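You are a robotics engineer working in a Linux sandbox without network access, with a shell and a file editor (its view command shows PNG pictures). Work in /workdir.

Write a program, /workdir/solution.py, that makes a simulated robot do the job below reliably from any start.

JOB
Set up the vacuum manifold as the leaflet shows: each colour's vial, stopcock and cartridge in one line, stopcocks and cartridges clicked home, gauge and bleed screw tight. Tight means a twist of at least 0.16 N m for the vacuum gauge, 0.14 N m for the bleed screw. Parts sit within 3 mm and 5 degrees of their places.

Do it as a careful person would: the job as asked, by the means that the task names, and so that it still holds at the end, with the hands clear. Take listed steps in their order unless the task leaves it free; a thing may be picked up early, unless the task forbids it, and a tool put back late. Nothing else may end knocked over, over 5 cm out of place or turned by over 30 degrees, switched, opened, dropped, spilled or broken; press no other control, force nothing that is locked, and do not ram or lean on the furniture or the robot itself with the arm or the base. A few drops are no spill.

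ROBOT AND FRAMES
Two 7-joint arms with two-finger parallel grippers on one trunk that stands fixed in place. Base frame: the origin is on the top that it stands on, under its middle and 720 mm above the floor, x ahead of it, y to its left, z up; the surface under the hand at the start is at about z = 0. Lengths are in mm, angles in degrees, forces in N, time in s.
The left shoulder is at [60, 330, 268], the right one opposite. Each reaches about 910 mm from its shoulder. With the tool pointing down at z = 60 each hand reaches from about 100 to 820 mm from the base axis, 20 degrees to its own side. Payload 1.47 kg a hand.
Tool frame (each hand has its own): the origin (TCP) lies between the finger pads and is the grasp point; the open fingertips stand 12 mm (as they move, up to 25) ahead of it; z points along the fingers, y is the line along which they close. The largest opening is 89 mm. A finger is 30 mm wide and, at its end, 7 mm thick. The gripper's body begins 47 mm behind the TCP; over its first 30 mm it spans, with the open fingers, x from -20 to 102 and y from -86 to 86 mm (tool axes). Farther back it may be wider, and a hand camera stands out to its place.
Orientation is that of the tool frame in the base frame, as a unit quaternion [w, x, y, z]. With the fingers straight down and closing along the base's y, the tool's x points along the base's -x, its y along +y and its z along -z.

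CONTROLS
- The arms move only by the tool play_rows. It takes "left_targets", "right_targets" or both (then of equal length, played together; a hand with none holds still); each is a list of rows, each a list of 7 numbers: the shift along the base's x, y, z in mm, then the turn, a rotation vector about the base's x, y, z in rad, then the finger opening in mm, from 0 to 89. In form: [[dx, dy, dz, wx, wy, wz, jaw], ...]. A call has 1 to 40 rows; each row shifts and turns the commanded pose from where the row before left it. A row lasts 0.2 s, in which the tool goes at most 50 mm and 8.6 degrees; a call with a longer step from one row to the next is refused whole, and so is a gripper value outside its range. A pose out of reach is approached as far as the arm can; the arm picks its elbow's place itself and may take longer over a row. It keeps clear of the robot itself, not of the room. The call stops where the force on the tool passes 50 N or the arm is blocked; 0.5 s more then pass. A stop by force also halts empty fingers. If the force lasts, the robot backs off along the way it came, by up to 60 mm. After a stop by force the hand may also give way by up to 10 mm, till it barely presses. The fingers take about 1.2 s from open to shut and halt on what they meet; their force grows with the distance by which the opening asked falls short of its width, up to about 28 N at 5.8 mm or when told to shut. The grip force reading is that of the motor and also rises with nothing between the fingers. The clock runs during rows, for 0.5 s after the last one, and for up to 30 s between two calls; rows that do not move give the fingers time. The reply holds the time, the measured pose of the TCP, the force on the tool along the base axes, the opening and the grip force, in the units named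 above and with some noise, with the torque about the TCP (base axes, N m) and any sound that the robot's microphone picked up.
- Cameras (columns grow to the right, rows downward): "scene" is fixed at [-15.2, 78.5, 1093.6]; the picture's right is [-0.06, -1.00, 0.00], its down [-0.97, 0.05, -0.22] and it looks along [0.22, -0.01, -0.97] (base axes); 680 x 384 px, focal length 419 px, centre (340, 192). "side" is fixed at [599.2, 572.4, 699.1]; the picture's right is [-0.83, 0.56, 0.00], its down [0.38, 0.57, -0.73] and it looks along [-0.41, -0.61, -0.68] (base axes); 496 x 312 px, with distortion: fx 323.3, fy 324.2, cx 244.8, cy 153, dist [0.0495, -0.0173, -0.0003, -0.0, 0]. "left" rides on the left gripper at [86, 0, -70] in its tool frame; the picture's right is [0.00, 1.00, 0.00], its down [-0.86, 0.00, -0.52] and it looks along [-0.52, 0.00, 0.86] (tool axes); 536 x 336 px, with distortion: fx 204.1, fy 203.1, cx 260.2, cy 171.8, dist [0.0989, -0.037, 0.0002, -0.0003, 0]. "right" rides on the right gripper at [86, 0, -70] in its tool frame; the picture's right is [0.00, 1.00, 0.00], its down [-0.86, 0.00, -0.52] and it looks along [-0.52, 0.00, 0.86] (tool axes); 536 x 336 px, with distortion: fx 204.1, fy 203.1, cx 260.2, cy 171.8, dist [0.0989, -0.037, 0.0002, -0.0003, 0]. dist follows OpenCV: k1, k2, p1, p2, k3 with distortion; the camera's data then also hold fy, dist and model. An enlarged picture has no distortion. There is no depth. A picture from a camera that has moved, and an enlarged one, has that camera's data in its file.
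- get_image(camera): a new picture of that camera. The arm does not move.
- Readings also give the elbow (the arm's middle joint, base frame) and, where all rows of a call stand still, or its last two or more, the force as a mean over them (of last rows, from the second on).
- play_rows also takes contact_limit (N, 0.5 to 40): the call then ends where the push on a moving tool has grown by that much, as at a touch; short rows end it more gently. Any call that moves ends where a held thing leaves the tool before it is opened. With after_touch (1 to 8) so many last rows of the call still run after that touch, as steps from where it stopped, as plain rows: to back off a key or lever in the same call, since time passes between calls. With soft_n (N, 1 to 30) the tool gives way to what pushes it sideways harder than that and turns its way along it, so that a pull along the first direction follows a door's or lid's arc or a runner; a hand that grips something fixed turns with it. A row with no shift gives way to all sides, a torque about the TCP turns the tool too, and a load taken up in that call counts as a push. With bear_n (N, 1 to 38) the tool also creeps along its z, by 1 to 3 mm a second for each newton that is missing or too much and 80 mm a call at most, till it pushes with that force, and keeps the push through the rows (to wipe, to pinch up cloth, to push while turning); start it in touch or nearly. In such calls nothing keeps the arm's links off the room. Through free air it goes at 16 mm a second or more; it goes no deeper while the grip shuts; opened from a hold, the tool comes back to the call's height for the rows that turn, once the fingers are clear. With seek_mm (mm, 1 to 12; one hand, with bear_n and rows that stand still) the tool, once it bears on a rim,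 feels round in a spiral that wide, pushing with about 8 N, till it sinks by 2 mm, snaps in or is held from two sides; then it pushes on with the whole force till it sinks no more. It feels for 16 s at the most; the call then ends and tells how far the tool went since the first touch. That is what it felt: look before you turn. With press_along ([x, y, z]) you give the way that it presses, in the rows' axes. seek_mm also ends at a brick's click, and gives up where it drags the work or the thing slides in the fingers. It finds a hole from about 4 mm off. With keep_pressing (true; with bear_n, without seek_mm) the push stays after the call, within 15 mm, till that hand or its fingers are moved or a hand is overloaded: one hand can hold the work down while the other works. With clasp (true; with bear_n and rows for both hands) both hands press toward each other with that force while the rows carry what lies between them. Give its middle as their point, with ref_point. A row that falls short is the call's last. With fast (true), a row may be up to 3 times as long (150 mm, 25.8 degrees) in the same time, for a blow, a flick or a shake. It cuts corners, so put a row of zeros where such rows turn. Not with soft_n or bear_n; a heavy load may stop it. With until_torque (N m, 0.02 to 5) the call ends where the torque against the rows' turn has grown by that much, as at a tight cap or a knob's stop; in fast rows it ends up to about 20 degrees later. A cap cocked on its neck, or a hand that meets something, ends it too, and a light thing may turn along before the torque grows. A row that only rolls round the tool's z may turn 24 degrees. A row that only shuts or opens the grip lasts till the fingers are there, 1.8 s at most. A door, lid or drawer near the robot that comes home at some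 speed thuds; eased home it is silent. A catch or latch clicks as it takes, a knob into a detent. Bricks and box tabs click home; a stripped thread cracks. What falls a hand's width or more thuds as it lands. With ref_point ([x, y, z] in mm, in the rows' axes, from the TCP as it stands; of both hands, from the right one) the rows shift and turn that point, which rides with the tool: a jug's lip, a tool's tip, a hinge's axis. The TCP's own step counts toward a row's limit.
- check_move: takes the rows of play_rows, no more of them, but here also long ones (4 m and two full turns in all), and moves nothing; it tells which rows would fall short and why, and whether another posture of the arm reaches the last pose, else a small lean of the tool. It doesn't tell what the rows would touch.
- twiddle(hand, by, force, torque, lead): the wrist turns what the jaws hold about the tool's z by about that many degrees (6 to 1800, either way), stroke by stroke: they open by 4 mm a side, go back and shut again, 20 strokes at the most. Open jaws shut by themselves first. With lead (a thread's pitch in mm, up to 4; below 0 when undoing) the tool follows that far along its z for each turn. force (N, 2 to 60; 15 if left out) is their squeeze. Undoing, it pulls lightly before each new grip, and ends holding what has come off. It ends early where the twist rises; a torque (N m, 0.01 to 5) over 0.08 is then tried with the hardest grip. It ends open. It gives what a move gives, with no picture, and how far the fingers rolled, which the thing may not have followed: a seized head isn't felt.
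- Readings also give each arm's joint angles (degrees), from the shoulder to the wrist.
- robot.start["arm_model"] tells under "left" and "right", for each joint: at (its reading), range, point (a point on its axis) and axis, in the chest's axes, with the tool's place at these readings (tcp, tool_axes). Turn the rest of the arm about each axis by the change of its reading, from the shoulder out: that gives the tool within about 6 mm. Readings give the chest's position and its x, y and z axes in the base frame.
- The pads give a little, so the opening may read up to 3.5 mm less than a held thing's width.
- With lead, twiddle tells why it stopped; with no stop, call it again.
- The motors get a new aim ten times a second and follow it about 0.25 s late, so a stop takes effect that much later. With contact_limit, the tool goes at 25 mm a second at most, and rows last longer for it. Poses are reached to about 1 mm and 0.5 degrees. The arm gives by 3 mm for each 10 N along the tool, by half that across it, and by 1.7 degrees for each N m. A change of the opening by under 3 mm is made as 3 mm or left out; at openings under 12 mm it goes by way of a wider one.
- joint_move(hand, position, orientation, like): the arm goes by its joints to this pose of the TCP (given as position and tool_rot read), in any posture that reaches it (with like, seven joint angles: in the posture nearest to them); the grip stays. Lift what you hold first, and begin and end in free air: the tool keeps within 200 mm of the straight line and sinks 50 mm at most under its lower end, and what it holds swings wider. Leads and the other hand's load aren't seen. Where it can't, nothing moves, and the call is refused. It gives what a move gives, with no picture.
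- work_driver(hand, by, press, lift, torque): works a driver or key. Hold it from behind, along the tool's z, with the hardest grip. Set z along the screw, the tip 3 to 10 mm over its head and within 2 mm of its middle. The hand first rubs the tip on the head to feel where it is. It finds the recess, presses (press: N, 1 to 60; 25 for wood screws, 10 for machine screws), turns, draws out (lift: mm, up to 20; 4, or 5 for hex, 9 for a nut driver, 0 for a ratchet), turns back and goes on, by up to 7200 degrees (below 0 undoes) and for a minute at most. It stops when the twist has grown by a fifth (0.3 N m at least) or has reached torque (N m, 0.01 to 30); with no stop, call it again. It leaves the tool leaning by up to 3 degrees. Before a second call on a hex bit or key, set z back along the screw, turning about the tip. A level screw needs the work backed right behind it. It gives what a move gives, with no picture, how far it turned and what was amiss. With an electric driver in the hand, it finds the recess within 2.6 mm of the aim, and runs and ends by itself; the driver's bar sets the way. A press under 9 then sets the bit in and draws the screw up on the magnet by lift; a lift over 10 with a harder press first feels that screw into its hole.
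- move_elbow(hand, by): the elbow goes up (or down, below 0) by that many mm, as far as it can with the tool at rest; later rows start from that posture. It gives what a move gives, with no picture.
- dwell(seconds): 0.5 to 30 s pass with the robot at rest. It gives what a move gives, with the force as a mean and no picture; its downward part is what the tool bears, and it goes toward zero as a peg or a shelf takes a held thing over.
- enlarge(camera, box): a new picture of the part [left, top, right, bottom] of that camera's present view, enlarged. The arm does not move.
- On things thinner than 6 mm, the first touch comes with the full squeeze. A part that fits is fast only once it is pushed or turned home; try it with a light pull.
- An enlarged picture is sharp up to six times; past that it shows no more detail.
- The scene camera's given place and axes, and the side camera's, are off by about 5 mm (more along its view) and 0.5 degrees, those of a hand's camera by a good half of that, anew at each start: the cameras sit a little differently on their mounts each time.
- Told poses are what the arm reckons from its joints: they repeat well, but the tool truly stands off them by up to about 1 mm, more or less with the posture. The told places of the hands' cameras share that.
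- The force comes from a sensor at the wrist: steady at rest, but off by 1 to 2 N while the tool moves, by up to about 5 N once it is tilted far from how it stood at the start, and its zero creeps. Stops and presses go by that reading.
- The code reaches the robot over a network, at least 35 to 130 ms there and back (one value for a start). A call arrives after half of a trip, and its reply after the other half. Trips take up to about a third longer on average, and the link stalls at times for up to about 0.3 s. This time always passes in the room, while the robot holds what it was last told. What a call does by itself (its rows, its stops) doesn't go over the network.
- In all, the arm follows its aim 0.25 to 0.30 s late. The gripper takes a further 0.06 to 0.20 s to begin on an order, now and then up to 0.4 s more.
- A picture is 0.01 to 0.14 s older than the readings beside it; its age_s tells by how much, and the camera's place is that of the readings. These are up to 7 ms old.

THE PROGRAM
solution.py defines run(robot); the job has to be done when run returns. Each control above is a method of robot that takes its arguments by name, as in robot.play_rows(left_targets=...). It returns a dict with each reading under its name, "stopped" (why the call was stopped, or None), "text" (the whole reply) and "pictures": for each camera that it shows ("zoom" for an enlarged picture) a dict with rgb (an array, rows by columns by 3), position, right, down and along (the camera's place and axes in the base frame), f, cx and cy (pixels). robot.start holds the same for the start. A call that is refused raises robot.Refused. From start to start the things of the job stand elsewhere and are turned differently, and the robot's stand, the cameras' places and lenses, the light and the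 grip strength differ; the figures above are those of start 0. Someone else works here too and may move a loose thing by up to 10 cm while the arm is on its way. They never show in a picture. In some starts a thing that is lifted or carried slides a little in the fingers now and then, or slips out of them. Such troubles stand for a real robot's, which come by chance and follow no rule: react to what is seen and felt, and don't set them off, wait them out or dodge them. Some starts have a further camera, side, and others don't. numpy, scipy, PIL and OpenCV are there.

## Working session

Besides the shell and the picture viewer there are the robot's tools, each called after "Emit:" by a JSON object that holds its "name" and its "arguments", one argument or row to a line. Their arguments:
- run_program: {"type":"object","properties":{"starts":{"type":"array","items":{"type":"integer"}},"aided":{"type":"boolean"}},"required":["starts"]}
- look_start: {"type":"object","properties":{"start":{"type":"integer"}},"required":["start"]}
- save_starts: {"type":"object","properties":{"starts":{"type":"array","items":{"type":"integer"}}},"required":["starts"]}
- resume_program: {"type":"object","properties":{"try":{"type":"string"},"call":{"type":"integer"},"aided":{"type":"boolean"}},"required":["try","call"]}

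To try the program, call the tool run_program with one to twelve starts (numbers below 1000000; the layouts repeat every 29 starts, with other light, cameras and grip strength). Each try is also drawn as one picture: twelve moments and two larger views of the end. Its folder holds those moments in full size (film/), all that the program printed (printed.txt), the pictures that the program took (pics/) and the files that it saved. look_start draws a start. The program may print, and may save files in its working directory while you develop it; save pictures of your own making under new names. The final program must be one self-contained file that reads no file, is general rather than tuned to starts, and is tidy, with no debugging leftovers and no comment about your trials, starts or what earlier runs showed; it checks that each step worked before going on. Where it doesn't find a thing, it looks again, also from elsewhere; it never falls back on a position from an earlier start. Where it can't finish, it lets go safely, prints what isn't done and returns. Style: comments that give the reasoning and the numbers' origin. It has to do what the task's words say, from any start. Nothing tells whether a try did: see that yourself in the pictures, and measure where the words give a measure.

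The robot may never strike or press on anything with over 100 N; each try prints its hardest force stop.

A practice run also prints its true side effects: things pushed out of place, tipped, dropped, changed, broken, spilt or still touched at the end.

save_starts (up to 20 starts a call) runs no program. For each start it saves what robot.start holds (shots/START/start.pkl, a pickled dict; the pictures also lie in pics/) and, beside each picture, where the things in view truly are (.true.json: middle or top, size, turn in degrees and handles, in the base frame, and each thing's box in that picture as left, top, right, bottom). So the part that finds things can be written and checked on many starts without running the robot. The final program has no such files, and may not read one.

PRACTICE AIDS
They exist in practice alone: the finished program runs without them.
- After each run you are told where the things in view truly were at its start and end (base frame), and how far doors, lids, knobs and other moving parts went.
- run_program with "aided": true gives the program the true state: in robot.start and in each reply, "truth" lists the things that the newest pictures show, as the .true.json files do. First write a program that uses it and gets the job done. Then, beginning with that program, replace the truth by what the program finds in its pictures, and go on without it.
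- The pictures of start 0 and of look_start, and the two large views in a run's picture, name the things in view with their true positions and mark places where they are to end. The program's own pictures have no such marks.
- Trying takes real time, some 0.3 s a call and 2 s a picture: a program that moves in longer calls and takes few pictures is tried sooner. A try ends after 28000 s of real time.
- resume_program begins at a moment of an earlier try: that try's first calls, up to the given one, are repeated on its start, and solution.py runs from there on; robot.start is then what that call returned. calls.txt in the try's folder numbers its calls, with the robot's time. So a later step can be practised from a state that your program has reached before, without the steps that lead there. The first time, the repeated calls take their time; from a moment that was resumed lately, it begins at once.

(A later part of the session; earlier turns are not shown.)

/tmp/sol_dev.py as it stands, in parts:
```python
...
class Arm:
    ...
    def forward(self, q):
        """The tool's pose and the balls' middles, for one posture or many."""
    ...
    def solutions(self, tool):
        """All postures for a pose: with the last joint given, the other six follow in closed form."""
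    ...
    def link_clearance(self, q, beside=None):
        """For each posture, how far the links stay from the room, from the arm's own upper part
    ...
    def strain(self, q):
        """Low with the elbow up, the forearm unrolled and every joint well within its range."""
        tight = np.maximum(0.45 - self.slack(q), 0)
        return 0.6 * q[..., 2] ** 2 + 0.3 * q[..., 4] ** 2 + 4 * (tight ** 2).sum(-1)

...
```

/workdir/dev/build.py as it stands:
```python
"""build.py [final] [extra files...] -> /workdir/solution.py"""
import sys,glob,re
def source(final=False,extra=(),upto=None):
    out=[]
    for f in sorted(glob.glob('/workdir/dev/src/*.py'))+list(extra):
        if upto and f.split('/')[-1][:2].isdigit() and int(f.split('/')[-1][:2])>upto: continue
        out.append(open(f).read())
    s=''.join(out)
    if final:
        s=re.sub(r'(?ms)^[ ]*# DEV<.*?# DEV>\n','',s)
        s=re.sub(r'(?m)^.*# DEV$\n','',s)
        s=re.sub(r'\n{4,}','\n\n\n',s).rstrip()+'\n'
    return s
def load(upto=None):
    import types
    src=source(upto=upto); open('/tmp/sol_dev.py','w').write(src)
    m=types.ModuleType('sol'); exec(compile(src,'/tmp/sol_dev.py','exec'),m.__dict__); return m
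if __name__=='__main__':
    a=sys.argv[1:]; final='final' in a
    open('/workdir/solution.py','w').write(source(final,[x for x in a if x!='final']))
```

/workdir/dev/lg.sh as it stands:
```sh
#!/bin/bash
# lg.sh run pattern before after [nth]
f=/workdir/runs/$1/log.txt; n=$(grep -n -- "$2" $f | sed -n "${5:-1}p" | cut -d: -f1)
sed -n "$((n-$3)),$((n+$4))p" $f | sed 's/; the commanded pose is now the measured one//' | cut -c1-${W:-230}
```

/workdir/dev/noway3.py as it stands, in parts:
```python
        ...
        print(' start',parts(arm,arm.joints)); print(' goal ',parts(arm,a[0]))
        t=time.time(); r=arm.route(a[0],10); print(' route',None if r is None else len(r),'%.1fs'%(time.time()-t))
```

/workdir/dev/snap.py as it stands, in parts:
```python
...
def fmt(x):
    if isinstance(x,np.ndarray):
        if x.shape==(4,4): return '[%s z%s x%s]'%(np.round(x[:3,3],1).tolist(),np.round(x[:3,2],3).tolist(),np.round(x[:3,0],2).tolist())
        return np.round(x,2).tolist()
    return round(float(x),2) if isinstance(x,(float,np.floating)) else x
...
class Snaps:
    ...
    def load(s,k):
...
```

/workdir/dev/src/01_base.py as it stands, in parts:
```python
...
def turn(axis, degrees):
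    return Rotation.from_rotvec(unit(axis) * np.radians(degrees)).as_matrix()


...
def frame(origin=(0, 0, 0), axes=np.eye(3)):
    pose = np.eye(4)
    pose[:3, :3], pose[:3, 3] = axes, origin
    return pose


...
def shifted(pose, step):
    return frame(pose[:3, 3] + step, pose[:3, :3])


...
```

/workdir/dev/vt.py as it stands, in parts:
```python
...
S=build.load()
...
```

```bash
cd /workdir && sed -n 246,280p dev/src/05_scout.py; cat dev/src/01_base.py; sed -n 95,239p dev/src/02_shapes.py
```

```text
            others = [self.fit_at(rival, spot, views)[0] for rival in rivals] if merit > sure else []
            note('locate', part.name, merit, pose, 'rivals', np.array(others), error(part, pose))  # DEV
            if merit > sure and score > max(others, default=0):
                return pose
        # A near miss is worth a better look.
        part.leads = [pose for merit, _, pose, _ in found[:1] if 0.4 < merit <= sure] + part.leads
        if part.kind == "vial":     # its band and its ring make one patch, which misleads the search above
            score, pose = self.fit_in_ring(part, views)
            if score > IN_RING:
                return pose
        return None

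    def track(self, thing, views, stray=LEVEL, least=SURE, screens=None):
        """Correct a pose that is nearly known; says whether the thing is still there."""
        poses = [shifted(thing.pose, step) for step in (0 * X, 5 * X, -5 * X, 5 * Y, -5 * Y)]
        score, pose = fit(views, thing.shape, poses, stray, screens=self.screens() if screens is None else screens)
        note('track', thing.name, score, pose, 'moved', norm(place(pose, thing.shape.middle) - thing.middle), error(thing, pose))  # DEV
        if score > least:
            thing.pose = pose
        return score > least

    def calibrate(self, views):
        """Find how each hand camera truly sits, from the tank's rings seen from all round.

        The unknowns are each camera's shift and turn, the tank's place, and for each view a
        small shift of its own for the arm's error. Their spreads are those stated for the robot.
        """
        cameras, tank = [arm.camera for arm in self.arms], self.tank
        spreads = np.r_[np.tile(np.r_[3, 3, 4, np.radians([0.35] * 3)], 2), 30, 30, 1, [0.5] * 3 * len(views)]
        total = np.zeros(len(spreads))
        for reach in (12, 10, 8, 5, 3, 2, 1.2, 1.2):
            normal, pull = np.diag(spreads ** -2.0), -total / spreads ** 2
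            for k, view in enumerate(views):
                own = slice(15 + 3 * k, 18 + 3 * k)
                _, points, across, offset, sure, step, _ = find_edges(
"""Set up the vacuum manifold in the leaflet's order: vials, lid, gauge and bleed screw,
stopcocks, cartridges.

Each thing is a small model of boxes and cylinders. The same models are fitted to the edges in
the hand cameras' pictures and keep the hands clear of the room. A part that stands is taken from
above and set in at once; one that lies is taken across its side and passed to the other hand,
which holds it from its top. Lengths are in mm, angles in degrees, forces in N.
"""
import contextlib
import copy
import heapq
import itertools
from types import SimpleNamespace

import cv2
import numpy as np
from scipy.spatial.transform import Rotation

X, Y, Z = np.eye(3)


class Setback(Exception):
    """A step did not work out; the part is looked for and tried anew."""


class NoWay(Setback):
    """An arm can't get to where it should."""


# ---------------------------------------------------------------------------------------------
# Poses, as 4 x 4 matrices, and a search
# ---------------------------------------------------------------------------------------------

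def norm(v):
    return np.linalg.norm(v, axis=-1)


def unit(v):
    v = np.asarray(v, float)
    return v / np.maximum(norm(v), 1e-9)[..., None]


def turn(axis, degrees):
    return Rotation.from_rotvec(unit(axis) * np.radians(degrees)).as_matrix()


def angle(a, b):
    return np.degrees(np.arccos(np.clip(np.sum(unit(a) * unit(b), -1), -1, 1)))


def frame(origin=(0, 0, 0), axes=np.eye(3)):
    pose = np.eye(4)
    pose[:3, :3], pose[:3, 3] = axes, origin
    return pose


def inverse(pose):
    return frame(-pose[:3, :3].T @ pose[:3, 3], pose[:3, :3].T)


def place(pose, points):
    return np.asarray(points, float) @ pose[:3, :3].T + pose[:3, 3]


def shifted(pose, step):
    return frame(pose[:3, 3] + step, pose[:3, :3])


def axes_along(z, x=(0.8, 0.6, 0.01)):
    """Axes with this z and with their x as near to the given one as can be."""
    y = unit(np.cross(z, x))
    return np.stack([np.cross(y, unit(z)), y, unit(z)], 1)


def pointing_down(yaw, lean=0):
    """Tool axes. At yaw 0 the camera is on the robot's side; a lean lifts the camera's side."""
    return turn(Z, yaw) @ np.diag([-1.0, 1, -1]) @ turn(Y, lean)


def levelled(pose, height):
    """The pose stood upright at this height, with its heading kept."""
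    return frame([*pose[:2, 3], height], axes_along(Z, pose[:3, 0]))



def cheapest(options, patience=150000):
    """The best of many options, of which only the promising ones are worked out; or None.

    Each option is a generator that yields its costs one by one, the quickly known first; a cost
    below 0 counts as none. It ends by returning its plan, a list of finer options, or nothing if
    it proves impossible.
    """
    order = itertools.count()
    queue = [(0, next(order), option) for option in options]
    while queue and next(order) < patience:
        cost, rank, option = heapq.heappop(queue)
        try:
            heapq.heappush(queue, (cost + max(next(option), 0), rank, option))
        except StopIteration as end:
            if isinstance(end.value, SimpleNamespace):
                end.value.cost = cost
                return end.value
            for finer in end.value or ():
                heapq.heappush(queue, (cost, next(order), finer))
    return None
        self.middle = (corners.min(0) + corners.max(0)) / 2
        self.radius = norm(corners.max(0) - self.middle)
        rows = [(*e, LOOKS.index(s.look)) for s in solids if s.look for e in s.edges()]
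        self.edges = [np.array(column) for column in zip(*rows)]

    def distance(self, points):
        return np.min([s.distance(points) for s in self.solids], 0)

    def surface(self, spacing):
        return np.concatenate([s.surface(spacing) for s in self.solids])

    def hides(self, points, rays, looks):
        """No edge shows behind a solid, nor in front of one of its own colour."""
        hidden = np.zeros(len(points), bool)
        for solid in self.solids:
            if not solid.clear:
                enter, leave = solid.crossing(points, rays)
                alike = solid.look in COLOURS and looks == LOOKS.index(solid.look)
                hidden |= (enter < leave) & ((leave > 0) | alike)
        return hidden


class Thing:
    def __init__(self, name, shape, pose=None):
        self.name, self.shape, self.pose = name, shape, pose

    @property
    def middle(self):
        return place(self.pose, self.shape.middle)

    def distance(self, points):
        return self.shape.distance(place(inverse(self.pose), points))


# All sizes below were measured in pictures. The tank and the lid share one frame: x runs from the
# gauge's end to the bleed screw's, y toward the handle, and the places lie in one line 6 mm off
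# the middle, 42 mm apart.
LINE = {name: np.array([42.0 * k - 105, -6, 0])
        for k, name in enumerate(("gauge",) + COLOURS + ("bleed",))}
RING_HEIGHT = 41
LID_HEIGHT = 86         # the tank is 92 high and the lid's skirt sinks 6 into it
PORT_HEIGHT = 25        # over the lid's underside

TANK = Shape(
    *[Solid((-122, 122), y, (0, 92), clear=True) for y in ((-38, -35), (35, 38))],
    *[Solid(x, (-38, 38), (0, 92), clear=True) for x in ((-122, -119), (119, 122))],
    Solid((-92, 92), (-29, 17), (0, RING_HEIGHT)),
    *[cylinder(16, (RING_HEIGHT,) * 2, c, (None, WHOLE), LINE[c][:2]) for c in COLOURS])
LID = Shape(
    Solid((-118, 118), (-34, 34), (0, 6)),
    Solid((-125, 125), (-41, 41), (6, 14), "white", (None, OUTLINE)),
    Solid((-19, 19), (26, 36), (14, 38)),
    cylinder(8.8, (16, PORT_HEIGHT), "yellow", at=LINE["gauge"][:2]),
    cylinder(7.4, (16, PORT_HEIGHT), "dark", at=LINE["bleed"][:2]),
    *[cylinder(7.2, (15, PORT_HEIGHT - 1), c, at=LINE[c][:2]) for c in COLOURS])
FITTINGS_HOLDER = Shape(
    Solid((-95, 95), (-85, 85), (0, 16), "dark"),
    *[cylinder(r, (16, 16), "dark", (None, WHOLE), (x, y)) for x, y, r in
      [(-40, -62, 5.4), (40, -62, 3.8)] + [(x, y, 2.6) for x in (-69, -23, 23, 69) for y in (0, 55)]])
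VIAL_HOLDER = Shape(Solid((-95, 95), (-20, 20), (0, 25), "dark"))
LEVER = Shape(cylinder(6.5, (7, 28)), Solid((9.5, 11.7), (-1.8, 1.8), (8.6, 24.2), "white"))      # a stopcock's
# A leaflet's frame lies in its face, with x along the foot and y up the slope.
LEAFLET = Shape(Solid((-210, 210), (0, 298), (0, 0), "white", (None, WHOLE)),
                Solid((-215, 215), (0, 303), (-130, 0), clear=True))
LEAFLET_SLOPE = 63


class Part(Thing):
    """A part that is set in. Its frame starts at its lower tip, with z up its axis.

    length: from tip to top.
    spot:   how far up the axis the patch lies by which it is noticed in a picture.
    rests:  the ways it can rest: its axes, and the tip's height (below 0 where it is in a hole).
    grips:  the stretches of the axis that are fit to be held, each with its width.
    head:   how far the fingers reach over its top when they set it in.
    seat:   the tip's height over the bench when it is home.
    mouth:  how far above that the tip meets its hole.
    spins:  the turns about its axis, in the tank's frame, that the leaflet allows.
    """

    def __init__(self, kind, colour=None):
        self.kind, self.colour = kind, colour
        self.line = LINE.get(colour or kind, np.zeros(3))
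        self.stem = np.zeros(3)         # a point on the line along which it is held
        self.spins = range(0, 360, 15)
        self.leads = []                 # where else it may be, if it isn't at its pose
        upright, upside_down = np.eye(3), turn(X, 180)
        if kind == "vial":
            shape = Shape(cylinder(7.8, (0, 20), clear=True),
                          cylinder(7.9, (20, 43), "any", (None, None), clear=True),
                          cylinder(8.3, (43.2, 69.2), colour, (NEAR, NEAR)),
                          cylinder(7.9, (72, 74), "any", (None, WHOLE), clear=True))
            self.length, self.spot, self.head = 74, 59, 17
            self.rests = [(upright, 5), (turn(X, 90), 8)]
            self.grips = [(5, 74, 16)]
            self.seat, self.mouth = 8, 33
        elif kind == "stopcock":
            shape = Shape(cylinder(2, (0.4, 7), colour, (OUTLINE, None)),
                          cylinder(6.5, (7, 28), colour),
                          Solid((6.5, 9), (-2.5, 2.5), (11, 17)),
                          LEVER.solids[1])
            self.length, self.spot, self.head = 28, 16.5, 10
            # It rolls until the lever meets the bench, 20 degrees below the level.
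            self.rests = [(turn(X, 90) @ turn(Z, roll), 6.5) for roll in (-20, 200)] + [(upright, -7)]
            self.grips = [(7, 28, 18)]
            self.seat, self.mouth = 104, 7
            self.spins = [-90]          # the lever, along x, faces away from the lid's handle
        elif kind == "cartridge":
            shape = Shape(cylinder(1.8, (0.4, 7), "white", (OUTLINE, None)),
                          cylinder(5, (7, 12)),
                          cylinder(7.75, (12, 35), "white", (None, None)),
                          cylinder(8.1, (35.2, 66.5), colour, (NEAR, NEAR)),
                          cylinder(7.75, (67, 70.5)),
                          cylinder(10.5, (70.5, 73), "white"))
            self.length, self.spot, self.head = 73, 51, 15
            self.rests = [(turn(X, 87.3), 7.2), (upside_down, 73), (upright, -8)]
            self.grips = [(13, 70, 16), (70.5, 73, 21)]
            self.seat, self.mouth = 125, 7
        elif kind == "gauge":
            shape = Shape(cylinder(4.5, (0, 9), "yellow", (OUTLINE, None)),
                          cylinder(8.7, (8.4, 17), "yellow", (OUTLINE, None)),
                          cylinder(19.9, (17.5, 36), "dark"),
                          cylinder(18.3, (36, 36.4), "white", (None, WHOLE)))
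            self.length, self.spot, self.head = 37, 32, 13
            self.rests = [(upright, 0), (turn(X, 90), 20), (upside_down, 37), (upright, -8)]
            self.grips = [(9, 16, 18), (19, 36, 40)]
            self.seat, self.mouth = 103.5, 7.5
        elif kind == "bleed":
            shape = Shape(cylinder(3.2, (0.4, 10), "any", (OUTLINE, None)),
                          cylinder(7.7, (9.4, 17), "any", (WHOLE, None)),
                          cylinder(11.8, (16.6, 29.5), "any", (WHOLE, WHOLE)))
            self.length, self.spot, self.head = 30, 26, 11
            self.rests = [(upright, 0), (turn(X, 90), 12), (turn(X, 63), 3), (upside_down, 30), (upright, -8)]
            self.grips = [(10, 16.5, 16), (17, 30, 24)]
            self.seat, self.mouth = 103.5, 7.5
        else:       # the lid, which is held by its handle
            shape, self.stem = LID, 31 * Y
            self.length, self.spot, self.head = 38, 21, 17
            self.rests = [(upright, 0)]
            self.grips = [(15, 38, 10)]
            self.seat, self.mouth = LID_HEIGHT, 6
            self.spins = [0]
        self.skin = shape.surface(5 if kind == "lid" else 2)
        titles = {"gauge": "vacuum gauge", "bleed": "bleed screw", "lid": "manifold lid"}
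        super().__init__(titles.get(kind, f"{colour} {kind}"), shape)
```

```bash
cd /workdir && sed -i 's/r=arm.route(a\[0\],10);/r=arm.route(a[0],10,[],14,12) or arm.route(a[0],10,[],7,30);/' dev/noway3.py && python dev/build.py && timeout 500 python dev/noway3.py 021_start114:61,70 021_start110:149 021_start111:179 2>&1 | cut -c1-260; grep -c "" runs/021_start*/log.txt; grep -n "SETBACK" runs/021_start{87,99,104,110,111,113,114,115}/log.txt | cut -c1-160
```

```text
== 021_start114 61 left load None other at [ 329.6 -226.2  240.4] other load bleed screw
 start tcp [229.4 709.7 399.6] z [-0. -0. -1.] q [ 54. -11.  10. 100.   2.  91.  64.] | room 28 col 289 own 242 floor 176 othercol 778 other 483 | hand-room 296.9 base hand-other 915 low 375
 goal  tcp [330.1 -60.3 240.3] z [-0. -1. -0.] q [ 50.  83. -72. 154.  57. -20. 158.] | room 2 col 126 own 129 floor 111 othercol 213 other 331 | hand-room 58.6 manifold lid hand-other 101 low 174
 route None 12.1s
== 021_start114 70 left load None other at [ 329.9 -225.2  240.5] other load bleed screw
 start tcp [229.8 710.4 399.9] z [ 0.  0. -1.] q [ 54. -11.  11. 100.   2.  90.  64.] | room 28 col 288 own 242 floor 176 othercol 778 other 481 | hand-room 297.5 base hand-other 914 low 375
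 goal  tcp [330.1 -60.3 240.5] z [-0. -1. -0.] q [ 52.  86. -75. 157.  43. -18. -68.] | room 20 col 116 own 121 floor 125 othercol 257 other 331 | hand-room 48.6 manifold lid hand-other 101 low 155
 route None 10.8s
== 021_start110 149 right load yellow stopcock other at [229.8 709.8 400.3] other load None
 start tcp [  -4.8 -136.    86.2] z [-0.1  0.1 -1. ] q [  44.  -25.   37.  164. -136.  -37.   90.] | room 28 col 41 own 53 floor 176 othercol 253 other 306 | hand-room 27.2 mast hand-other 335 low 57
 goal  tcp [400.1 -26.4 175.9] z [-0.   0.6 -0.8] q [ 32.  -7.  -1. 142.  59.  39.  76.] | room 28 col 157 own 170 floor 176 othercol 340 other 423 | hand-room 74.0 manifold lid hand-other 398 low 144
 route 5 0.9s
== 021_start111 179 left load green cartridge other at [ 229.6 -710.6  399.8] other load None
 start tcp [236.   41.3  84.4] z [ 0.1  0.1 -1. ] q [-63. -10.   1. 154.  11.  36.  74.] | room 28 col 114 own 129 floor 176 othercol 155 other 259 | hand-room 15.8 tank hand-other 242 low 56
 goal  tcp [ 330.1 -183.   180.9] z [ 0.  -0.7 -0.7] q [-67.   9.   7. 125. -84.  22. -76.] | room 28 col 211 own 206 floor 176 othercol 149 other 232 | hand-room 44.1 bleed screw hand-other 203 low 134
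 route 2 0.5s
runs/021_start102/log.txt:1192
runs/021_start104/log.txt:1113
runs/021_start109/log.txt:1079
runs/021_start110/log.txt:942
runs/021_start111/log.txt:1208
runs/021_start113/log.txt:892
runs/021_start114/log.txt:638
runs/021_start115/log.txt:1161
runs/021_start87/log.txt:1425
runs/021_start90/log.txt:1191
runs/021_start92/log.txt:1193
runs/021_start99/log.txt:880
runs/021_start99/log.txt:726:SETBACK the right arm can't reach all the way
runs/021_start99/log.txt:742:SETBACK the right arm can't reach all the way
runs/021_start99/log.txt:757:SETBACK the right arm can't reach all the way
runs/021_start99/log.txt:772:SETBACK the right arm can't reach all the way
runs/021_start99/log.txt:785:SETBACK the right arm has no clear way
runs/021_start99/log.txt:797:SETBACK the right arm can't reach all the way
runs/021_start99/log.txt:812:SETBACK the right arm can't reach all the way
runs/021_start99/log.txt:825:SETBACK the right arm has no clear way
runs/021_start99/log.txt:837:SETBACK the right arm can't reach all the way
runs/021_start99/log.txt:852:SETBACK the right arm can't reach all the way
runs/021_start99/log.txt:865:SETBACK the right arm has no clear way
runs/021_start99/log.txt:877:SETBACK the right arm can't reach all the way
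runs/021_start104/log.txt:472:SETBACK the yellow stopcock isn't seen in the hand
runs/021_start104/log.txt:484:SETBACK the yellow stopcock isn't seen in the hand
runs/021_start104/log.txt:826:SETBACK the blue cartridge isn't seen in the hand
runs/021_start104/log.txt:838:SETBACK the blue cartridge isn't seen in the hand
runs/021_start104/log.txt:949:SETBACK the manifold has moved
runs/021_start110/log.txt:392:SETBACK the vacuum gauge isn't where it was
runs/021_start110/log.txt:601:SETBACK the left arm has no clear way
runs/021_start110/log.txt:617:SETBACK the left arm has no clear way
runs/021_start110/log.txt:630:SETBACK the right arm has no clear way
runs/021_start110/log.txt:650:SETBACK the fingers didn't get the green stopcock right
runs/021_start110/log.txt:688:SETBACK the other hand can't get at the green stopcock
runs/021_start110/log.txt:909:SETBACK the right arm has no clear way
runs/021_start110/log.txt:916:SETBACK the right arm has no clear way
runs/021_start110/log.txt:921:SETBACK the right arm has no clear way
runs/021_start110/log.txt:926:SETBACK the right arm has no clear way
runs/021_start110/log.txt:931:SETBACK the right arm has no clear way
runs/021_start110/log.txt:936:SETBACK the right arm has no clear way
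runs/021_start110/log.txt:941:SETBACK the right arm has no clear way
runs/021_start111/log.txt:68:SETBACK the left arm can't reach all the way
runs/021_start111/log.txt:89:SETBACK the left arm can't reach all the way
runs/021_start111/log.txt:780:SETBACK the other hand can't get at the yellow stopcock
runs/021_start111/log.txt:793:SETBACK the other hand can't get at the yellow stopcock
runs/021_start111/log.txt:1031:SETBACK the manifold has moved
runs/021_start111/log.txt:1077:SETBACK the left arm has no clear way
runs/021_start111/log.txt:1084:SETBACK the left arm has no clear way
runs/021_start111/log.txt:1146:SETBACK the manifold has moved
runs/021_start111/log.txt:1160:SETBACK the manifold has moved
runs/021_start111/log.txt:1183:SETBACK the fingers have no room at the green cartridge
runs/021_start111/log.txt:1191:SETBACK the fingers have no room at the green cartridge
runs/021_start111/log.txt:1199:SETBACK the fingers have no room at the green cartridge
runs/021_start111/log.txt:1207:SETBACK the fingers have no room at the green cartridge
runs/021_start113/log.txt:356:SETBACK the vacuum gauge didn't go in
runs/021_start113/log.txt:383:SETBACK the vacuum gauge didn't go in
runs/021_start113/log.txt:440:SETBACK the manifold lid can't be found
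runs/021_start113/log.txt:468:SETBACK the manifold lid can't be found
runs/021_start113/log.txt:554:SETBACK the manifold lid can't be found
runs/021_start113/log.txt:576:SETBACK the manifold lid can't be found
runs/021_start113/log.txt:632:SETBACK the manifold lid can't be found
runs/021_start113/log.txt:654:SETBACK the manifold lid can't be found
runs/021_start113/log.txt:736:SETBACK the manifold lid can't be found
runs/021_start113/log.txt:758:SETBACK the manifold lid can't be found
runs/021_start113/log.txt:815:SETBACK the manifold lid can't be found
runs/021_start113/log.txt:837:SETBACK the manifold lid can't be found
runs/021_start113/log.txt:891:SETBACK the manifold lid can't be found
runs/021_start114/log.txt:401:SETBACK the left arm has no clear way
runs/021_start114/log.txt:413:SETBACK the left arm was stopped on its way: stopped (left hand): the arm was blocked (forearm on something outside); the commande
runs/021_start114/log.txt:463:SETBACK the left arm has no clear way
runs/021_start114/log.txt:475:SETBACK the left arm was stopped on its way: stopped (left hand): the arm was blocked (forearm on something outside); the commande
runs/021_start114/log.txt:525:SETBACK joint_move was refused: it found no way there; nothing moved
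runs/021_start114/log.txt:533:SETBACK the left arm has no clear way
runs/021_start114/log.txt:576:SETBACK the left arm has no clear way
runs/021_start115/log.txt:337:SETBACK joint_move was refused: it found no way there; nothing moved
runs/021_start115/log.txt:526:SETBACK the red stopcock didn't go in
runs/021_start115/log.txt:715:SETBACK the fingers didn't get the blue stopcock right
```

```bash
cd /workdir && W=200 dev/lg.sh 021_start114 "PICK bleed" 2 32; cat > /tmp/v1.py <<'E'
import sys,time
sys.path.insert(0,'/workdir/dev')
from snap import *
from noway3 import parts
R=Snaps('021_start114')
print([(k,x['name']) for k,x in enumerate(R.snaps) if x['name'] in('meeting','picking')])
E
python /tmp/v1.py
```

```text
track fittings holder 0.22 [[319.7, -195.9, -0.0] z[-0.0, 0.0, 1.0] x[1.0, -0.01, 0.0]] moved 0.61 pic #257 err [-0.3, -0.9, -0.0] tilt 0/0 yaw -90.0
@57 picking took 2.6
PICK bleed screw right pass cost 2.96 tool [[239.0, -55.2, 40.6] z[-0.0, -0.0, -1.0] x[-0.96, 0.29, 0.0]] w 15.4 29.4 grip [[0.0, 0.0, 10.7] z[-0.0, -0.0, 1.0] x[-0.97, 0.26, -0.0]] pic #257 err [1.0,
   . 449.2 #258 r play_  [265.3, -100.4, 165.1] F [0.1, 0.2, 0.0] gap 29.5 
   . 454.4 #259 r joint {'dq': 0.3} [239.1, -55.4, 165.9] F [0.1, -0.1, 0.3] gap 29.5 
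   . 455.5 #260 r joint {'dq': 0.2} [239.0, -55.5, 105.8] F [0.0, 0.2, -0.1] gap 29.5 
   . 456.3 #262 r play_  [239.0, -55.5, 105.9] F [-0.1, 0.0, 0.1] gap 29.5 
@58 track
track bleed screw 0.76 [[238.0, -54.6, 30.0] z[0.0, 0.0, -1.0] x[1.0, -0.03, 0.0]] moved 1.16 pic #263 err [0.0, 0.4, 0.0] tilt 180/180 yaw -120.0
   . 457.2 #264 r play_  [237.6, -53.9, 95.1] F [0.1, -0.1, 0.2] gap 29.5 
   . 461.4 #265 r play_ {'contact_limit': 4} [237.5, -53.9, 40.8] F [0.1, 0.1, 0.1] gap 29.5 
   . 462.7 #266 r play_  [237.5, -53.9, 40.7] F [0.0, 0.0, 0.5] gap 14.4 
   . 464.2 #267 r play_  [237.9, -54.6, 96.4] F [0.3, 0.2, -0.7] gap 14.4 
@59 seating took 0.0
@60 meeting took 0.5
PASS bleed screw right [[329.4, -225.7, 240.4] z[-0.0, 1.0, -0.002] x[-0.93, 0.0, 0.37]] cost 1.25 grip [[0.0, 0.0, 44.4] z[0.0, 0.0, -1.0] x[-0.87, 0.5, 0.0]]
   . 465.6 #268 l play_  [229.7, 709.4, 399.8] F [0.6, 0.4, -0.1] gap 37.7 
   . 467.4 #269 r joint {'dq': 0.9} [255.7, -28.3, 236.8] F [-0.2, 0.1, -0.8] gap 14.4 
   . 470.7 #270 r joint {'dq': 0.3} [253.4, -162.0, 172.0] F [0.6, -1.1, -0.4] gap 14.4 
   . 473.9 #271 r joint {'dq': 4.6} [329.6, -226.2, 240.4] F [-0.1, -1.0, -1.0] gap 14.4 
@61 NOWAY the left arm has no clear way
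SETBACK the left arm has no clear way
   . 479.2 #272 r play_  [329.4, -225.9, 240.3] F [0.0, -1.1, -0.9] gap 14.4 
@62 seating took 0.0
@63 meeting took 0.5
PASS bleed screw right [[259.4, -225.7, 170.4] z[-0.0, 1.0, -0.002] x[-0.93, 0.0, 0.37]] cost 1.25 grip [[0.0, 0.0, 44.4] z[0.0, 0.0, -1.0] x[-0.87, -0.5, 0.0]]
   . 480.5 #273 l play_  [229.7, 709.3, 399.8] F [0.7, 0.6, 0.0] gap 37.7 
   . 481.6 #274 r joint {'dq': 12.1} [259.0, -225.6, 170.6] F [0.1, -1.4, -0.7] gap 14.4 
   . 486.7 #275 l joint {'dq': 1.7} [120.1, 781.6, 447.4] F [0.5, 0.0, 0.0] gap 37.7 
   . 489.0 #276 l joint {'dq': 0.8} [600.7, 439.6, 307.5] F [1.3, -0.8, -0.8] gap 37.7 
   . 491.3 #277 l joint {'dq': 0.2} [506.0, 107.5, 268.6] F [2.4, 0.6, 0.4] gap 37.7 
   . 494.9 #280 l play_  [244.0, -30.0, 310.8] F [3.1, 2.0, 1.5] gap 37.7 
   . 497.1 #281 l joint {'dq': 26.8} [261.6, -38.5, 261.4] F [3.1, 2.2, 1.4] gap 37.7 ['the left forearm leant on something, up to 84 N', 'hardest press of base, trunk or arm so far: 61 N', 'stops so 
SETBACK the left arm was stopped on its way: stopped (left hand): the arm was blocked (forearm on something outside)
   . 497.9 #282 r play_  [259.5, -225.1, 170.6] F [0.4, -1.2, -0.8] gap 14.4 ['hardest press of base, trunk or arm so far: 61 N', 'stops so far: 1']
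[(8, 'picking'), (16, 'picking'), (24, 'picking'), (31, 'picking'), (39, 'picking'), (47, 'picking'), (57, 'picking'), (60, 'meeting'), (63, 'meeting'), (66, 'picking'), (69, 'meeting'), (72, 'meeting'), (75, 'picking'), (78, 'meeting'), (81, 'meeting'), (85, 'picking'), (88, 'meeting'), (91, 'meeting')]
```

```bash
cd /workdir && cat > /tmp/v1.py <<'E'
import sys,time
sys.path.insert(0,'/workdir/dev')
from snap import *
from noway3 import parts
R=Snaps('021_start114')
f,a,kw=R.load(61); arm=f.__self__
tool=arm.forward(a[0])[0]
print(fmt(tool), 'tank',fmt(R.job.scout.tank.pose))
for dz in (0,80,160):
  for roll in range(0,360,60):
    t=S.shifted(tool,dz*S.Z)@S.frame(axes=S.turn(S.Z,roll))
    q=arm.solutions(t)
    if not len(q): print(dz,roll,'none'); continue
    c=arm.link_clearance(q,arm.other.joints); s=arm.strain(q); o=np.argsort(s+10*(c<0))[0]
    print(dz,roll,len(q),np.degrees(q[o]).round(),'strain %.2f clear %.0f'%(s[o],c[o]), 'elbow',arm.forward(q[o])[1][3].round())
E
python /tmp/v1.py
```

```text
[[330.1, -60.3, 240.3] z[-0.0, -1.0, -0.002] x[-0.92, 0.0, -0.4]] tank [[330.6, 59.2, 0.0] z[0.0, 0.0, 1.0] x[-0.0, -1.0, 0.0]]
0 0 232 [ -15.   -4.  -17.  153. -118.   75.  -94.] strain 1.39 clear 28 elbow [ 87. 308. 564.]
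0 60 222 [  50.   83.  -72.  154.   57.  -20. -142.] strain 1.34 clear 2 elbow [286. 522. 289.]
0 120 235 [ 50.  83. -72. 154.  57. -20. -82.] strain 1.34 clear 2 elbow [286. 522. 289.]
0 180 235 [ 50.  83. -72. 154.  57. -20. -22.] strain 1.34 clear 2 elbow [286. 522. 289.]
0 240 235 [ 50.  83. -72. 154.  57. -20.  38.] strain 1.34 clear 2 elbow [286. 522. 289.]
0 300 216 [ 50.  83. -72. 154.  57. -20.  98.] strain 1.34 clear 2 elbow [286. 522. 289.]
80 0 237 [-17.  15.  -9. 143.  67. -79.  94.] strain 0.53 clear 28 elbow [179. 284. 537.]
80 60 234 [-17.  15.  -9. 143.  67. -79. 154.] strain 0.55 clear 28 elbow [179. 284. 537.]
80 120 240 [ -17.   15.   -9.  143.   67.  -79. -146.] strain 0.53 clear 28 elbow [179. 284. 537.]
80 180 245 [-17.  15.  -9. 143.  67. -79. -86.] strain 0.53 clear 28 elbow [179. 284. 537.]
80 240 240 [-17.  15.  -9. 143.  67. -79. -26.] strain 0.53 clear 28 elbow [179. 284. 537.]
80 300 220 [-17.  15.  -9. 143.  67. -79.  34.] strain 0.53 clear 28 elbow [179. 284. 537.]
160 0 242 [-56.   4.  32. 137.  70. -77.  76.] strain 0.70 clear 28 elbow [120. 291. 557.]
160 60 245 [-56.   4.  32. 137.  70. -77. 136.] strain 0.70 clear 28 elbow [120. 291. 557.]
160 120 243 [ -56.    4.   32.  137.   70.  -77. -164.] strain 0.97 clear 28 elbow [120. 291. 557.]
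160 180 255 [ -56.    4.   32.  137.   70.  -77. -104.] strain 0.70 clear 28 elbow [120. 291. 557.]
160 240 245 [-56.   4.  32. 137.  70. -77. -44.] strain 0.70 clear 28 elbow [120. 291. 557.]
160 300 227 [-56.   4.  32. 137.  70. -77.  16.] strain 0.70 clear 28 elbow [120. 291. 557.]
```

```bash
cd /workdir && for k in vial lid gauge bleed stopcock cartridge; do echo "== $k"; grep -h -E "^  (light|seek|firm) $k" runs/0{18,19,20,21}_start*/log.txt | awk '{gsub(/[\[\],]/,""); printf "%s(%.1f,%.1f) ", substr($1,1,1), sqrt($3*$3+$4*$4), $5} END {print ""}' | fold -w 220; done; W=250 dev/lg.sh 021_start113 "SETBACK the vacuum gauge" 24 3
```

```text
== vial
l(0.3,-0.4) l(0.1,-0.7) l(0.1,0.1) l(0.4,0.2) l(0.9,0.1) l(0.4,-0.1) l(1.1,-0.1) l(1.3,-0.4) l(0.4,-0.1) l(0.9,-0.4) l(0.5,-0.2) l(0.2,0.1) l(0.2,-0.3) l(1.3,-3.1) l(0.5,-0.1) l(0.5,-0.1) l(0.8,-0.0) l(0.4,-0.1) l(1.1,0.
2) l(0.8,0.2) l(0.9,-0.3) l(0.4,-0.6) l(0.5,-0.6) l(0.5,-0.7) l(0.6,-0.1) l(1.1,0.1) l(0.5,-0.3) l(1.3,-2.9) l(0.4,-0.4) l(0.5,-0.2) l(0.4,-0.2) l(0.4,-0.1) l(0.6,0.1) l(0.6,0.3) l(0.5,-0.1) l(0.6,-0.6) l(0.8,-0.4) l(1.0
,-0.3) l(0.8,-0.4) l(0.7,-0.5) l(0.6,-0.3) l(0.1,0.2) l(0.5,-0.5) l(0.6,-0.4) l(0.8,-0.6) l(0.6,-0.5) l(0.2,-0.6) l(0.7,-0.2) l(0.6,0.0) l(0.6,-0.4) l(0.5,0.0) l(0.8,0.4) l(1.1,-0.3) l(0.4,0.1) l(0.5,-0.8) l(0.7,-0.7) l(
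0.6,-0.2) l(0.6,-1.4) l(0.6,-0.3) l(0.6,-0.4) l(0.1,-0.6) l(0.9,-0.2) l(2.2,-2.7) l(0.9,-0.3) l(0.3,0.1) l(0.7,-0.9) l(0.6,-0.3) l(0.7,-0.2) l(0.6,-0.5) l(0.6,-0.2) l(0.7,-0.2) l(0.5,-0.4) l(1.0,-0.1) l(1.4,-0.0) l(0.8,0
.1) l(0.6,0.5) l(0.1,-0.3) l(0.4,-0.2) l(0.7,0.1) l(0.3,-0.1) 
== lid
l(0.1,0.5) l(0.9,0.2) l(0.8,0.8) l(0.7,0.3) l(0.7,0.6) l(0.8,0.3) l(0.1,0.7) l(0.7,0.6) l(0.2,0.7) l(0.4,0.6) l(0.7,0.5) l(0.1,1.0) l(0.4,0.8) l(0.5,1.1) l(0.5,0.7) l(0.3,0.5) l(0.2,1.1) l(1.2,0.8) l(0.4,1.0) l(0.7,1.4) 
== gauge
l(0.5,2.9) l(0.7,2.2) l(0.3,2.1) l(0.8,1.8) l(0.6,2.3) l(0.8,4.5) s(3.3,6.0) l(1.1,7.6) s(2.1,0.9) l(1.3,3.0) l(0.4,2.7) l(0.6,1.8) l(0.8,5.6) s(2.2,2.5) l(0.8,2.0) l(1.0,2.2) l(1.2,2.5) l(0.2,2.9) s(0.7,1.6) l(0.7,1.9) 
s(0.2,1.2) l(0.6,1.7) l(0.4,2.0) l(0.5,3.0) l(0.5,2.3) l(0.4,3.0) l(0.8,1.7) 
== bleed
l(0.4,5.0) s(1.1,4.9) l(1.0,5.7) s(2.3,5.5) l(0.6,5.8) s(1.0,5.1) l(0.4,5.2) s(1.0,4.9) l(1.1,5.1) s(4.4,4.7) l(0.6,5.4) s(1.3,4.9) l(0.1,5.9) s(0.9,5.5) l(0.3,5.1) l(0.9,5.8) l(0.2,5.0) l(0.3,5.6) l(0.3,5.3) l(1.4,6.7) 
l(0.5,5.5) l(0.7,8.0) s(2.2,6.8) l(0.6,4.6) l(0.7,5.7) 
== stopcock
l(0.7,1.6) f(1.8,-1.9) l(0.4,1.4) f(0.2,-1.2) l(0.4,1.6) f(0.7,-1.0) l(0.0,1.2) f(0.6,-0.9) l(0.8,2.3) f(2.4,0.7) l(0.6,0.5) f(1.7,-1.1) l(0.7,2.0) f(0.4,-0.7) l(0.6,6.5) s(1.3,1.0) f(1.4,-2.0) l(0.3,1.8) f(1.5,-1.5) l(0
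.5,1.7) f(0.7,-0.2) l(0.3,-1.0) f(1.2,-3.8) l(1.1,2.0) f(1.8,-2.4) l(0.9,6.3) s(0.2,1.7) f(1.7,-1.9) l(0.9,0.4) f(1.2,-3.0) l(0.5,0.9) f(1.5,-1.5) l(0.9,1.0) f(1.7,-4.5) l(0.3,-0.6) f(0.6,-2.0) l(0.4,1.2) f(0.4,-1.5) l(0
.6,0.9) f(0.7,-0.4) l(0.7,0.2) f(0.6,-1.1) l(0.2,0.6) f(0.9,-2.4) l(0.8,0.5) f(0.8,-0.6) l(0.6,0.5) f(1.4,-0.7) l(0.9,0.6) f(1.1,-4.2) l(0.8,1.7) f(1.5,-1.0) l(0.5,1.2) f(1.2,-1.6) l(0.4,0.9) f(0.6,-1.1) l(1.0,1.9) f(1.8
,-1.0) l(0.7,-0.2) f(0.1,-1.3) l(0.6,7.6) s(1.3,2.6) f(2.5,0.7) l(0.6,2.1) f(1.1,0.2) l(0.8,1.5) f(0.9,-0.3) l(0.6,0.1) f(0.6,-1.5) l(0.6,1.8) f(0.7,-5.1) l(1.0,7.8) s(2.4,1.6) f(2.5,0.1) l(0.8,1.2) f(0.5,-2.4) l(0.4,0.3
) f(1.7,-0.8) l(0.8,1.1) f(0.1,-1.7) l(0.3,1.1) f(0.7,-1.1) l(1.0,7.9) s(9.4,2.2) f(5.5,-1.4) f(5.4,-1.4) l(0.8,-0.7) f(8.5,-2.4) l(0.9,1.5) f(0.8,-0.3) l(0.1,0.5) f(0.9,-1.3) l(0.8,1.7) f(9.1,0.1) l(0.7,-0.3) f(0.6,-1.4
) l(0.4,0.2) f(1.0,-3.4) l(0.5,0.2) f(0.3,-2.0) l(0.4,0.3) f(1.2,-1.1) l(0.2,1.2) f(0.4,-2.6) l(0.6,-0.1) f(1.5,-4.2) l(0.5,0.3) f(1.1,-3.3) l(1.8,-1.6) f(2.7,-7.3) l(0.6,1.2) f(0.7,-0.6) l(0.3,0.7) f(0.7,-1.6) l(0.4,0.7
) f(0.6,-1.2) 
== cartridge
l(1.0,4.6) s(2.3,-0.9) l(0.7,3.7) f(6.2,-2.3) l(0.2,4.9) s(2.1,-0.7) l(0.4,4.3) s(0.8,-1.3) l(0.4,7.2) s(3.0,0.2) l(0.7,6.3) s(1.9,0.6) l(0.4,6.0) s(1.5,0.1) l(0.5,5.9) s(3.0,0.6) l(1.5,5.9) s(4.4,1.0) f(8.4,0.4) f(8.7,0
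.4) l(0.9,4.7) s(1.9,-1.1) l(0.6,7.7) s(4.2,1.8) l(0.4,4.2) s(2.6,-1.6) l(0.3,8.0) s(1.9,1.8) l(0.7,5.5) s(2.3,-0.2) l(0.8,5.5) s(0.8,0.0) l(0.9,5.8) s(3.5,0.7) l(0.9,6.4) s(2.8,0.9) l(0.5,4.5) s(2.6,-2.0) l(1.1,3.1) f(7
.1,-3.5) l(0.1,3.7) f(6.7,-2.9) l(0.4,4.6) s(2.9,-1.1) l(0.6,4.8) s(4.1,-1.6) l(0.9,5.7) s(2.7,0.4) l(1.4,8.5) s(3.3,5.0) f(6.4,4.3) f(6.4,4.3) l(0.2,5.2) s(3.3,-0.4) l(1.4,6.1) s(2.0,0.2) l(1.0,5.8) s(2.6,-1.2) l(1.0,5.
3) s(2.7,-0.7) l(0.2,5.8) s(2.3,0.2) 
   . 370.6 #244 l play_  [323.4, 314.7, 180.4] F [0.2, -0.2, 0.3] gap 39.2 
@53 track
track manifold lid 0.68 [[330.0, 210.5, 86.0] z[0.0, 0.0, 1.0] x[0.0, -1.0, 0.0]] moved 0.54 pic #245 err [-0.0, -0.5, 0.0] tilt 0/0 yaw -90.0
@54 fit_grip
fit_grip vacuum gauge 1 0.81 tip,top moved [[0.52, 0.01, 0.42], [0.21, -0.03, 0.42]] grip [[0.9, 0.0, 49.2] z[-0.011, -0.001, -1.0] x[-0.0, -1.0, 0.0]] pic #246 err [1.0, -0.3, 0.4] tilt 0/0 yaw -124.0
   . 371.8 #247 l play_  [323.9, 316.2, 180.0] F [-0.1, -0.1, 0.0] gap 39.2 
   . 372.9 #248 l dwell {'seconds': 0.5} [323.8, 316.1, 179.7] F [0.1, -0.2, -0.1] gap 39.2 
   . 375.1 #249 l play_ {'contact_limit': 4} [323.6, 315.1, 163.8] F [0.1, 0.1, 0.4] gap 39.2 
   . 375.9 #250 l play_  [323.7, 315.1, 164.0] F [0.0, -0.1, 0.5] gap 39.2 
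   . 378.5 #251 l play_ {'bear_n': 5, 'soft_n': 2} [323.5, 315.5, 155.6] F [-1.9, 0.7, 5.0] gap 39.2 
  light gauge [0.16, 0.15, 2.9]
   . 379.3 #252 l play_  [323.5, 315.5, 155.6] F [-1.1, 0.4, 3.3] gap 39.2 
   . 380.1 #253 l play_  [323.5, 315.5, 155.6] F [-1.0, 0.5, 3.2] gap 39.2 
   . 380.9 #254 l play_  [323.4, 315.4, 155.7] F [2.2, 2.5, 0.1] gap 39.2 
   . 382.4 #255 l play_  [323.4, 315.4, 155.9] F [1.3, 0.0, 0.1] gap 39.2 
   . 384.6 #256 l play_  [323.2, 316.1, 158.3] F [1.7, -1.1, 0.0] gap 39.2 
   . 402.0 #257 l play_ {'bear_n': 9, 'seek_mm': 4} [323.5, 316.7, 154.3] F [1.4, 3.3, 6.8] gap 39.2 ['the left tool went since the first touch: [-0.5, 0.6, -1.4]']
  seek gauge [-0.65, 0.16, 1.61]
   . 403.0 #258 l play_  [323.4, 316.7, 154.4] F [3.9, 1.3, 2.3] gap 39.2 
   . 404.4 #259 l play_  [323.2, 316.7, 154.4] F [4.6, 1.1, 0.3] gap 39.2 
   . 405.8 #260 l play_  [322.8, 315.9, 154.4] F [4.3, -1.0, 0.1] gap 39.2 
   . 407.2 #261 l play_  [322.4, 316.0, 154.7] F [3.8, -1.1, 0.1] gap 39.2 
   . 408.6 #262 l play_  [322.4, 316.0, 154.7] F [3.6, -0.8, 0.0] gap 39.2 
   . 410.0 #263 l play_  [322.1, 315.8, 156.5] F [1.2, 0.7, 0.1] gap 39.2 
SETBACK the vacuum gauge didn't go in
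   . 410.8 #264 l play_  [322.1, 315.8, 156.6] F [1.4, 0.9, 0.1] gap 39.2 
   . 412.6 #265 l play_  [321.4, 315.3, 184.3] F [-0.1, 0.0, 0.1] gap 39.2 
@55 seating took 0.0
```

```bash
cd /workdir && W=200 dev/lg.sh 021_start113 "SETBACK the vacuum gauge" 16 8 2; grep -h -B1 "  firm" runs/021_start*/log.txt | grep -v "^--" | paste - - | grep -E "\[ ?-?[5-9]\.[0-9]+, |, -?[5-9]\.[0-9]+, " | cut -c1-260
```

```text
   . 417.3 #271 l play_  [321.9, 315.3, 180.2] F [0.0, -0.2, 0.1] gap 39.2 
   . 418.4 #272 l dwell {'seconds': 0.5} [322.2, 315.3, 180.5] F [0.2, -0.2, 0.2] gap 39.2 
   . 420.6 #273 l play_ {'contact_limit': 4} [323.0, 316.0, 162.1] F [0.0, -0.1, 0.5] gap 39.2 
   . 421.4 #274 l play_  [323.1, 316.0, 162.3] F [-0.1, 0.1, 0.5] gap 39.2 
   . 424.0 #275 l play_ {'bear_n': 5, 'soft_n': 2} [323.2, 316.2, 154.2] F [-2.3, 0.4, 5.1] gap 39.2 
  light gauge [0.64, 0.37, 1.93]
   . 424.9 #276 l play_  [322.9, 316.2, 154.1] F [2.3, -0.5, 2.5] gap 39.2 
   . 426.3 #277 l play_  [322.9, 316.2, 154.1] F [0.7, -0.1, 0.9] gap 39.2 
   . 427.7 #278 l play_  [322.9, 316.2, 154.2] F [0.8, -0.1, 0.3] gap 39.2 
   . 429.1 #279 l play_  [322.7, 316.2, 155.7] F [0.3, -0.7, 0.0] gap 39.2 
   . 430.5 #280 l play_  [322.5, 316.4, 156.8] F [0.0, -0.2, 0.1] gap 39.2 
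   . 441.9 #281 l play_ {'bear_n': 9, 'seek_mm': 4} [322.4, 316.6, 153.4] F [-0.4, 1.0, 0.6] gap 39.2 ['the left tool went since the first touch: [-0.8, 0.6, -0.5]', 'stopped in row 10 (left hand): it
  seek gauge [0.18, 0.02, 1.16]
   . 443.4 #282 l play_  [322.3, 316.6, 153.5] F [0.0, -0.4, 0.3] gap 39.2 
   . 444.8 #283 l play_  [322.7, 316.7, 154.9] F [-0.3, -0.3, 0.3] gap 39.2 
   . 446.2 #284 l play_  [322.5, 316.8, 156.1] F [-0.3, -0.1, 0.2] gap 39.2 
SETBACK the vacuum gauge didn't go in
   . 447.0 #285 l play_  [322.5, 316.8, 156.1] F [0.1, -0.2, 0.2] gap 39.2 
   . 448.0 #286 l play_  [322.4, 316.8, 183.9] F [0.0, 0.0, 0.3] gap 39.2 
@58 staging took 0.2
ASIDE vacuum gauge left [[308.4, -239.5, 48.8] z[0.052, 0.0, -0.999] x[-1.0, 0.0, -0.05]]
   . 453.1 #287 l joint {'dq': 2.0} [308.2, -239.8, 109.7] F [-0.2, 0.0, -1.2] gap 39.2 
   . 454.0 #289 l play_  [308.7, -239.3, 108.8] F [-0.3, -0.5, -1.3] gap 39.2 
   . 456.2 #290 l play_ {'contact_limit': 3} [308.5, -238.9, 82.8] F [0.0, 0.1, -0.8] gap 39.2 ["stopped in row 8 (left hand): the force on the tool changed by as much as was asked; the commanded pose
   . 457.4 #291 l play_  [308.9, -239.2, 83.1] F [-0.1, -0.2, 0.1] gap 53.2 
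   . 1315.5 #741 l play_ {'bear_n': 22, 'soft_n': 2} [328.1, 373.8, 206.9] F [-0.5, -0.1, 21.5] gap 20.3 ['heard: snap']	  firm cartridge [6.18, 0.65, -2.33]
   . 1226.2 #642 l play_ {'bear_n': 22, 'soft_n': 2} [326.1, 82.5, 208.4] F [0.6, 0.3, 21.4] gap 20.4 	  firm cartridge [4.51, -7.12, 0.39]
   . 1228.8 #643 l play_ {'bear_n': 22, 'soft_n': 2} [326.6, 82.6, 208.4] F [-0.3, -0.6, 21.4] gap 20.4 	  firm cartridge [4.84, -7.19, 0.39]
   . 1349.6 #669 l play_ {'bear_n': 22, 'soft_n': 2} [272.5, -9.7, 147.7] F [-1.6, 1.4, 23.2] gap 12.0 ['heard: snap']	  firm stopcock [-2.49, 0.41, 0.11]
   . 884.4 #393 r play_ {'bear_n': 22, 'soft_n': 2} [320.0, 173.9, 147.3] F [-0.5, -0.6, 21.4] gap 12.4 	  firm stopcock [-5.49, 0.0, -1.4]
   . 887.1 #394 r play_ {'bear_n': 22, 'soft_n': 2} [320.0, 173.9, 147.3] F [0.4, -0.6, 22.5] gap 12.4 	  firm stopcock [-5.4, 0.09, -1.4]
   . 996.1 #470 l play_ {'bear_n': 22, 'soft_n': 2} [323.3, 132.8, 146.1] F [-1.7, -0.5, 22.2] gap 12.4 ['heard: snap']	  firm stopcock [8.0, -2.77, -2.44]
   . 1321.3 #713 l play_ {'bear_n': 22, 'soft_n': 2} [323.2, 175.2, 147.1] F [-2.1, 1.9, 23.0] gap 12.8 ['heard: snap']	  firm stopcock [9.06, 1.0, 0.12]
   . 1564.6 #866 r play_ {'bear_n': 22, 'soft_n': 2} [326.4, 95.9, 205.3] F [-0.4, 1.1, 22.4] gap 20.4 ['heard: snap']	  firm cartridge [3.87, 5.94, -3.55]
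   . 1646.5 #917 r play_ {'bear_n': 22, 'soft_n': 2} [326.0, 137.9, 211.5] F [-0.4, 0.8, 21.9] gap 20.8 ['heard: snap']	  firm cartridge [3.18, 5.89, -2.94]
   . 1462.4 #821 r play_ {'bear_n': 22, 'soft_n': 2} [320.9, -15.4, 216.4] F [0.9, 2.7, 20.3] gap 20.0 	  firm cartridge [-3.11, 5.57, 4.3]
   . 1465.0 #822 r play_ {'bear_n': 22, 'soft_n': 2} [321.1, -15.6, 216.4] F [1.2, 2.5, 22.0] gap 20.0 	  firm cartridge [-3.28, 5.49, 4.31]
```

```bash
cd /workdir && ls runs/021_start113 runs/021_start113/film; sed -n '283,290p' runs/021_start113/calls.txt | cut -c1-300
```

```text
runs/021_start113:
calls.txt
film
film.png
log.txt
pics
printed.txt
snaps.pkl
solution.py

runs/021_start113/film:
00_0s.png
01_45s.png
02_99s.png
03_140s.png
04_201s.png
05_281s.png
06_349s.png
07_515s.png
08_708s.png
09_924s.png
10_1027s.png
11_1164s.png
283 446.2 s play_rows
284 447.0 s play_rows
285 448.0 s play_rows
286 453.1 s joint_move
287 453.1 s check_move
288 454.0 s play_rows
289 456.2 s play_rows
290 457.4 s play_rows
```

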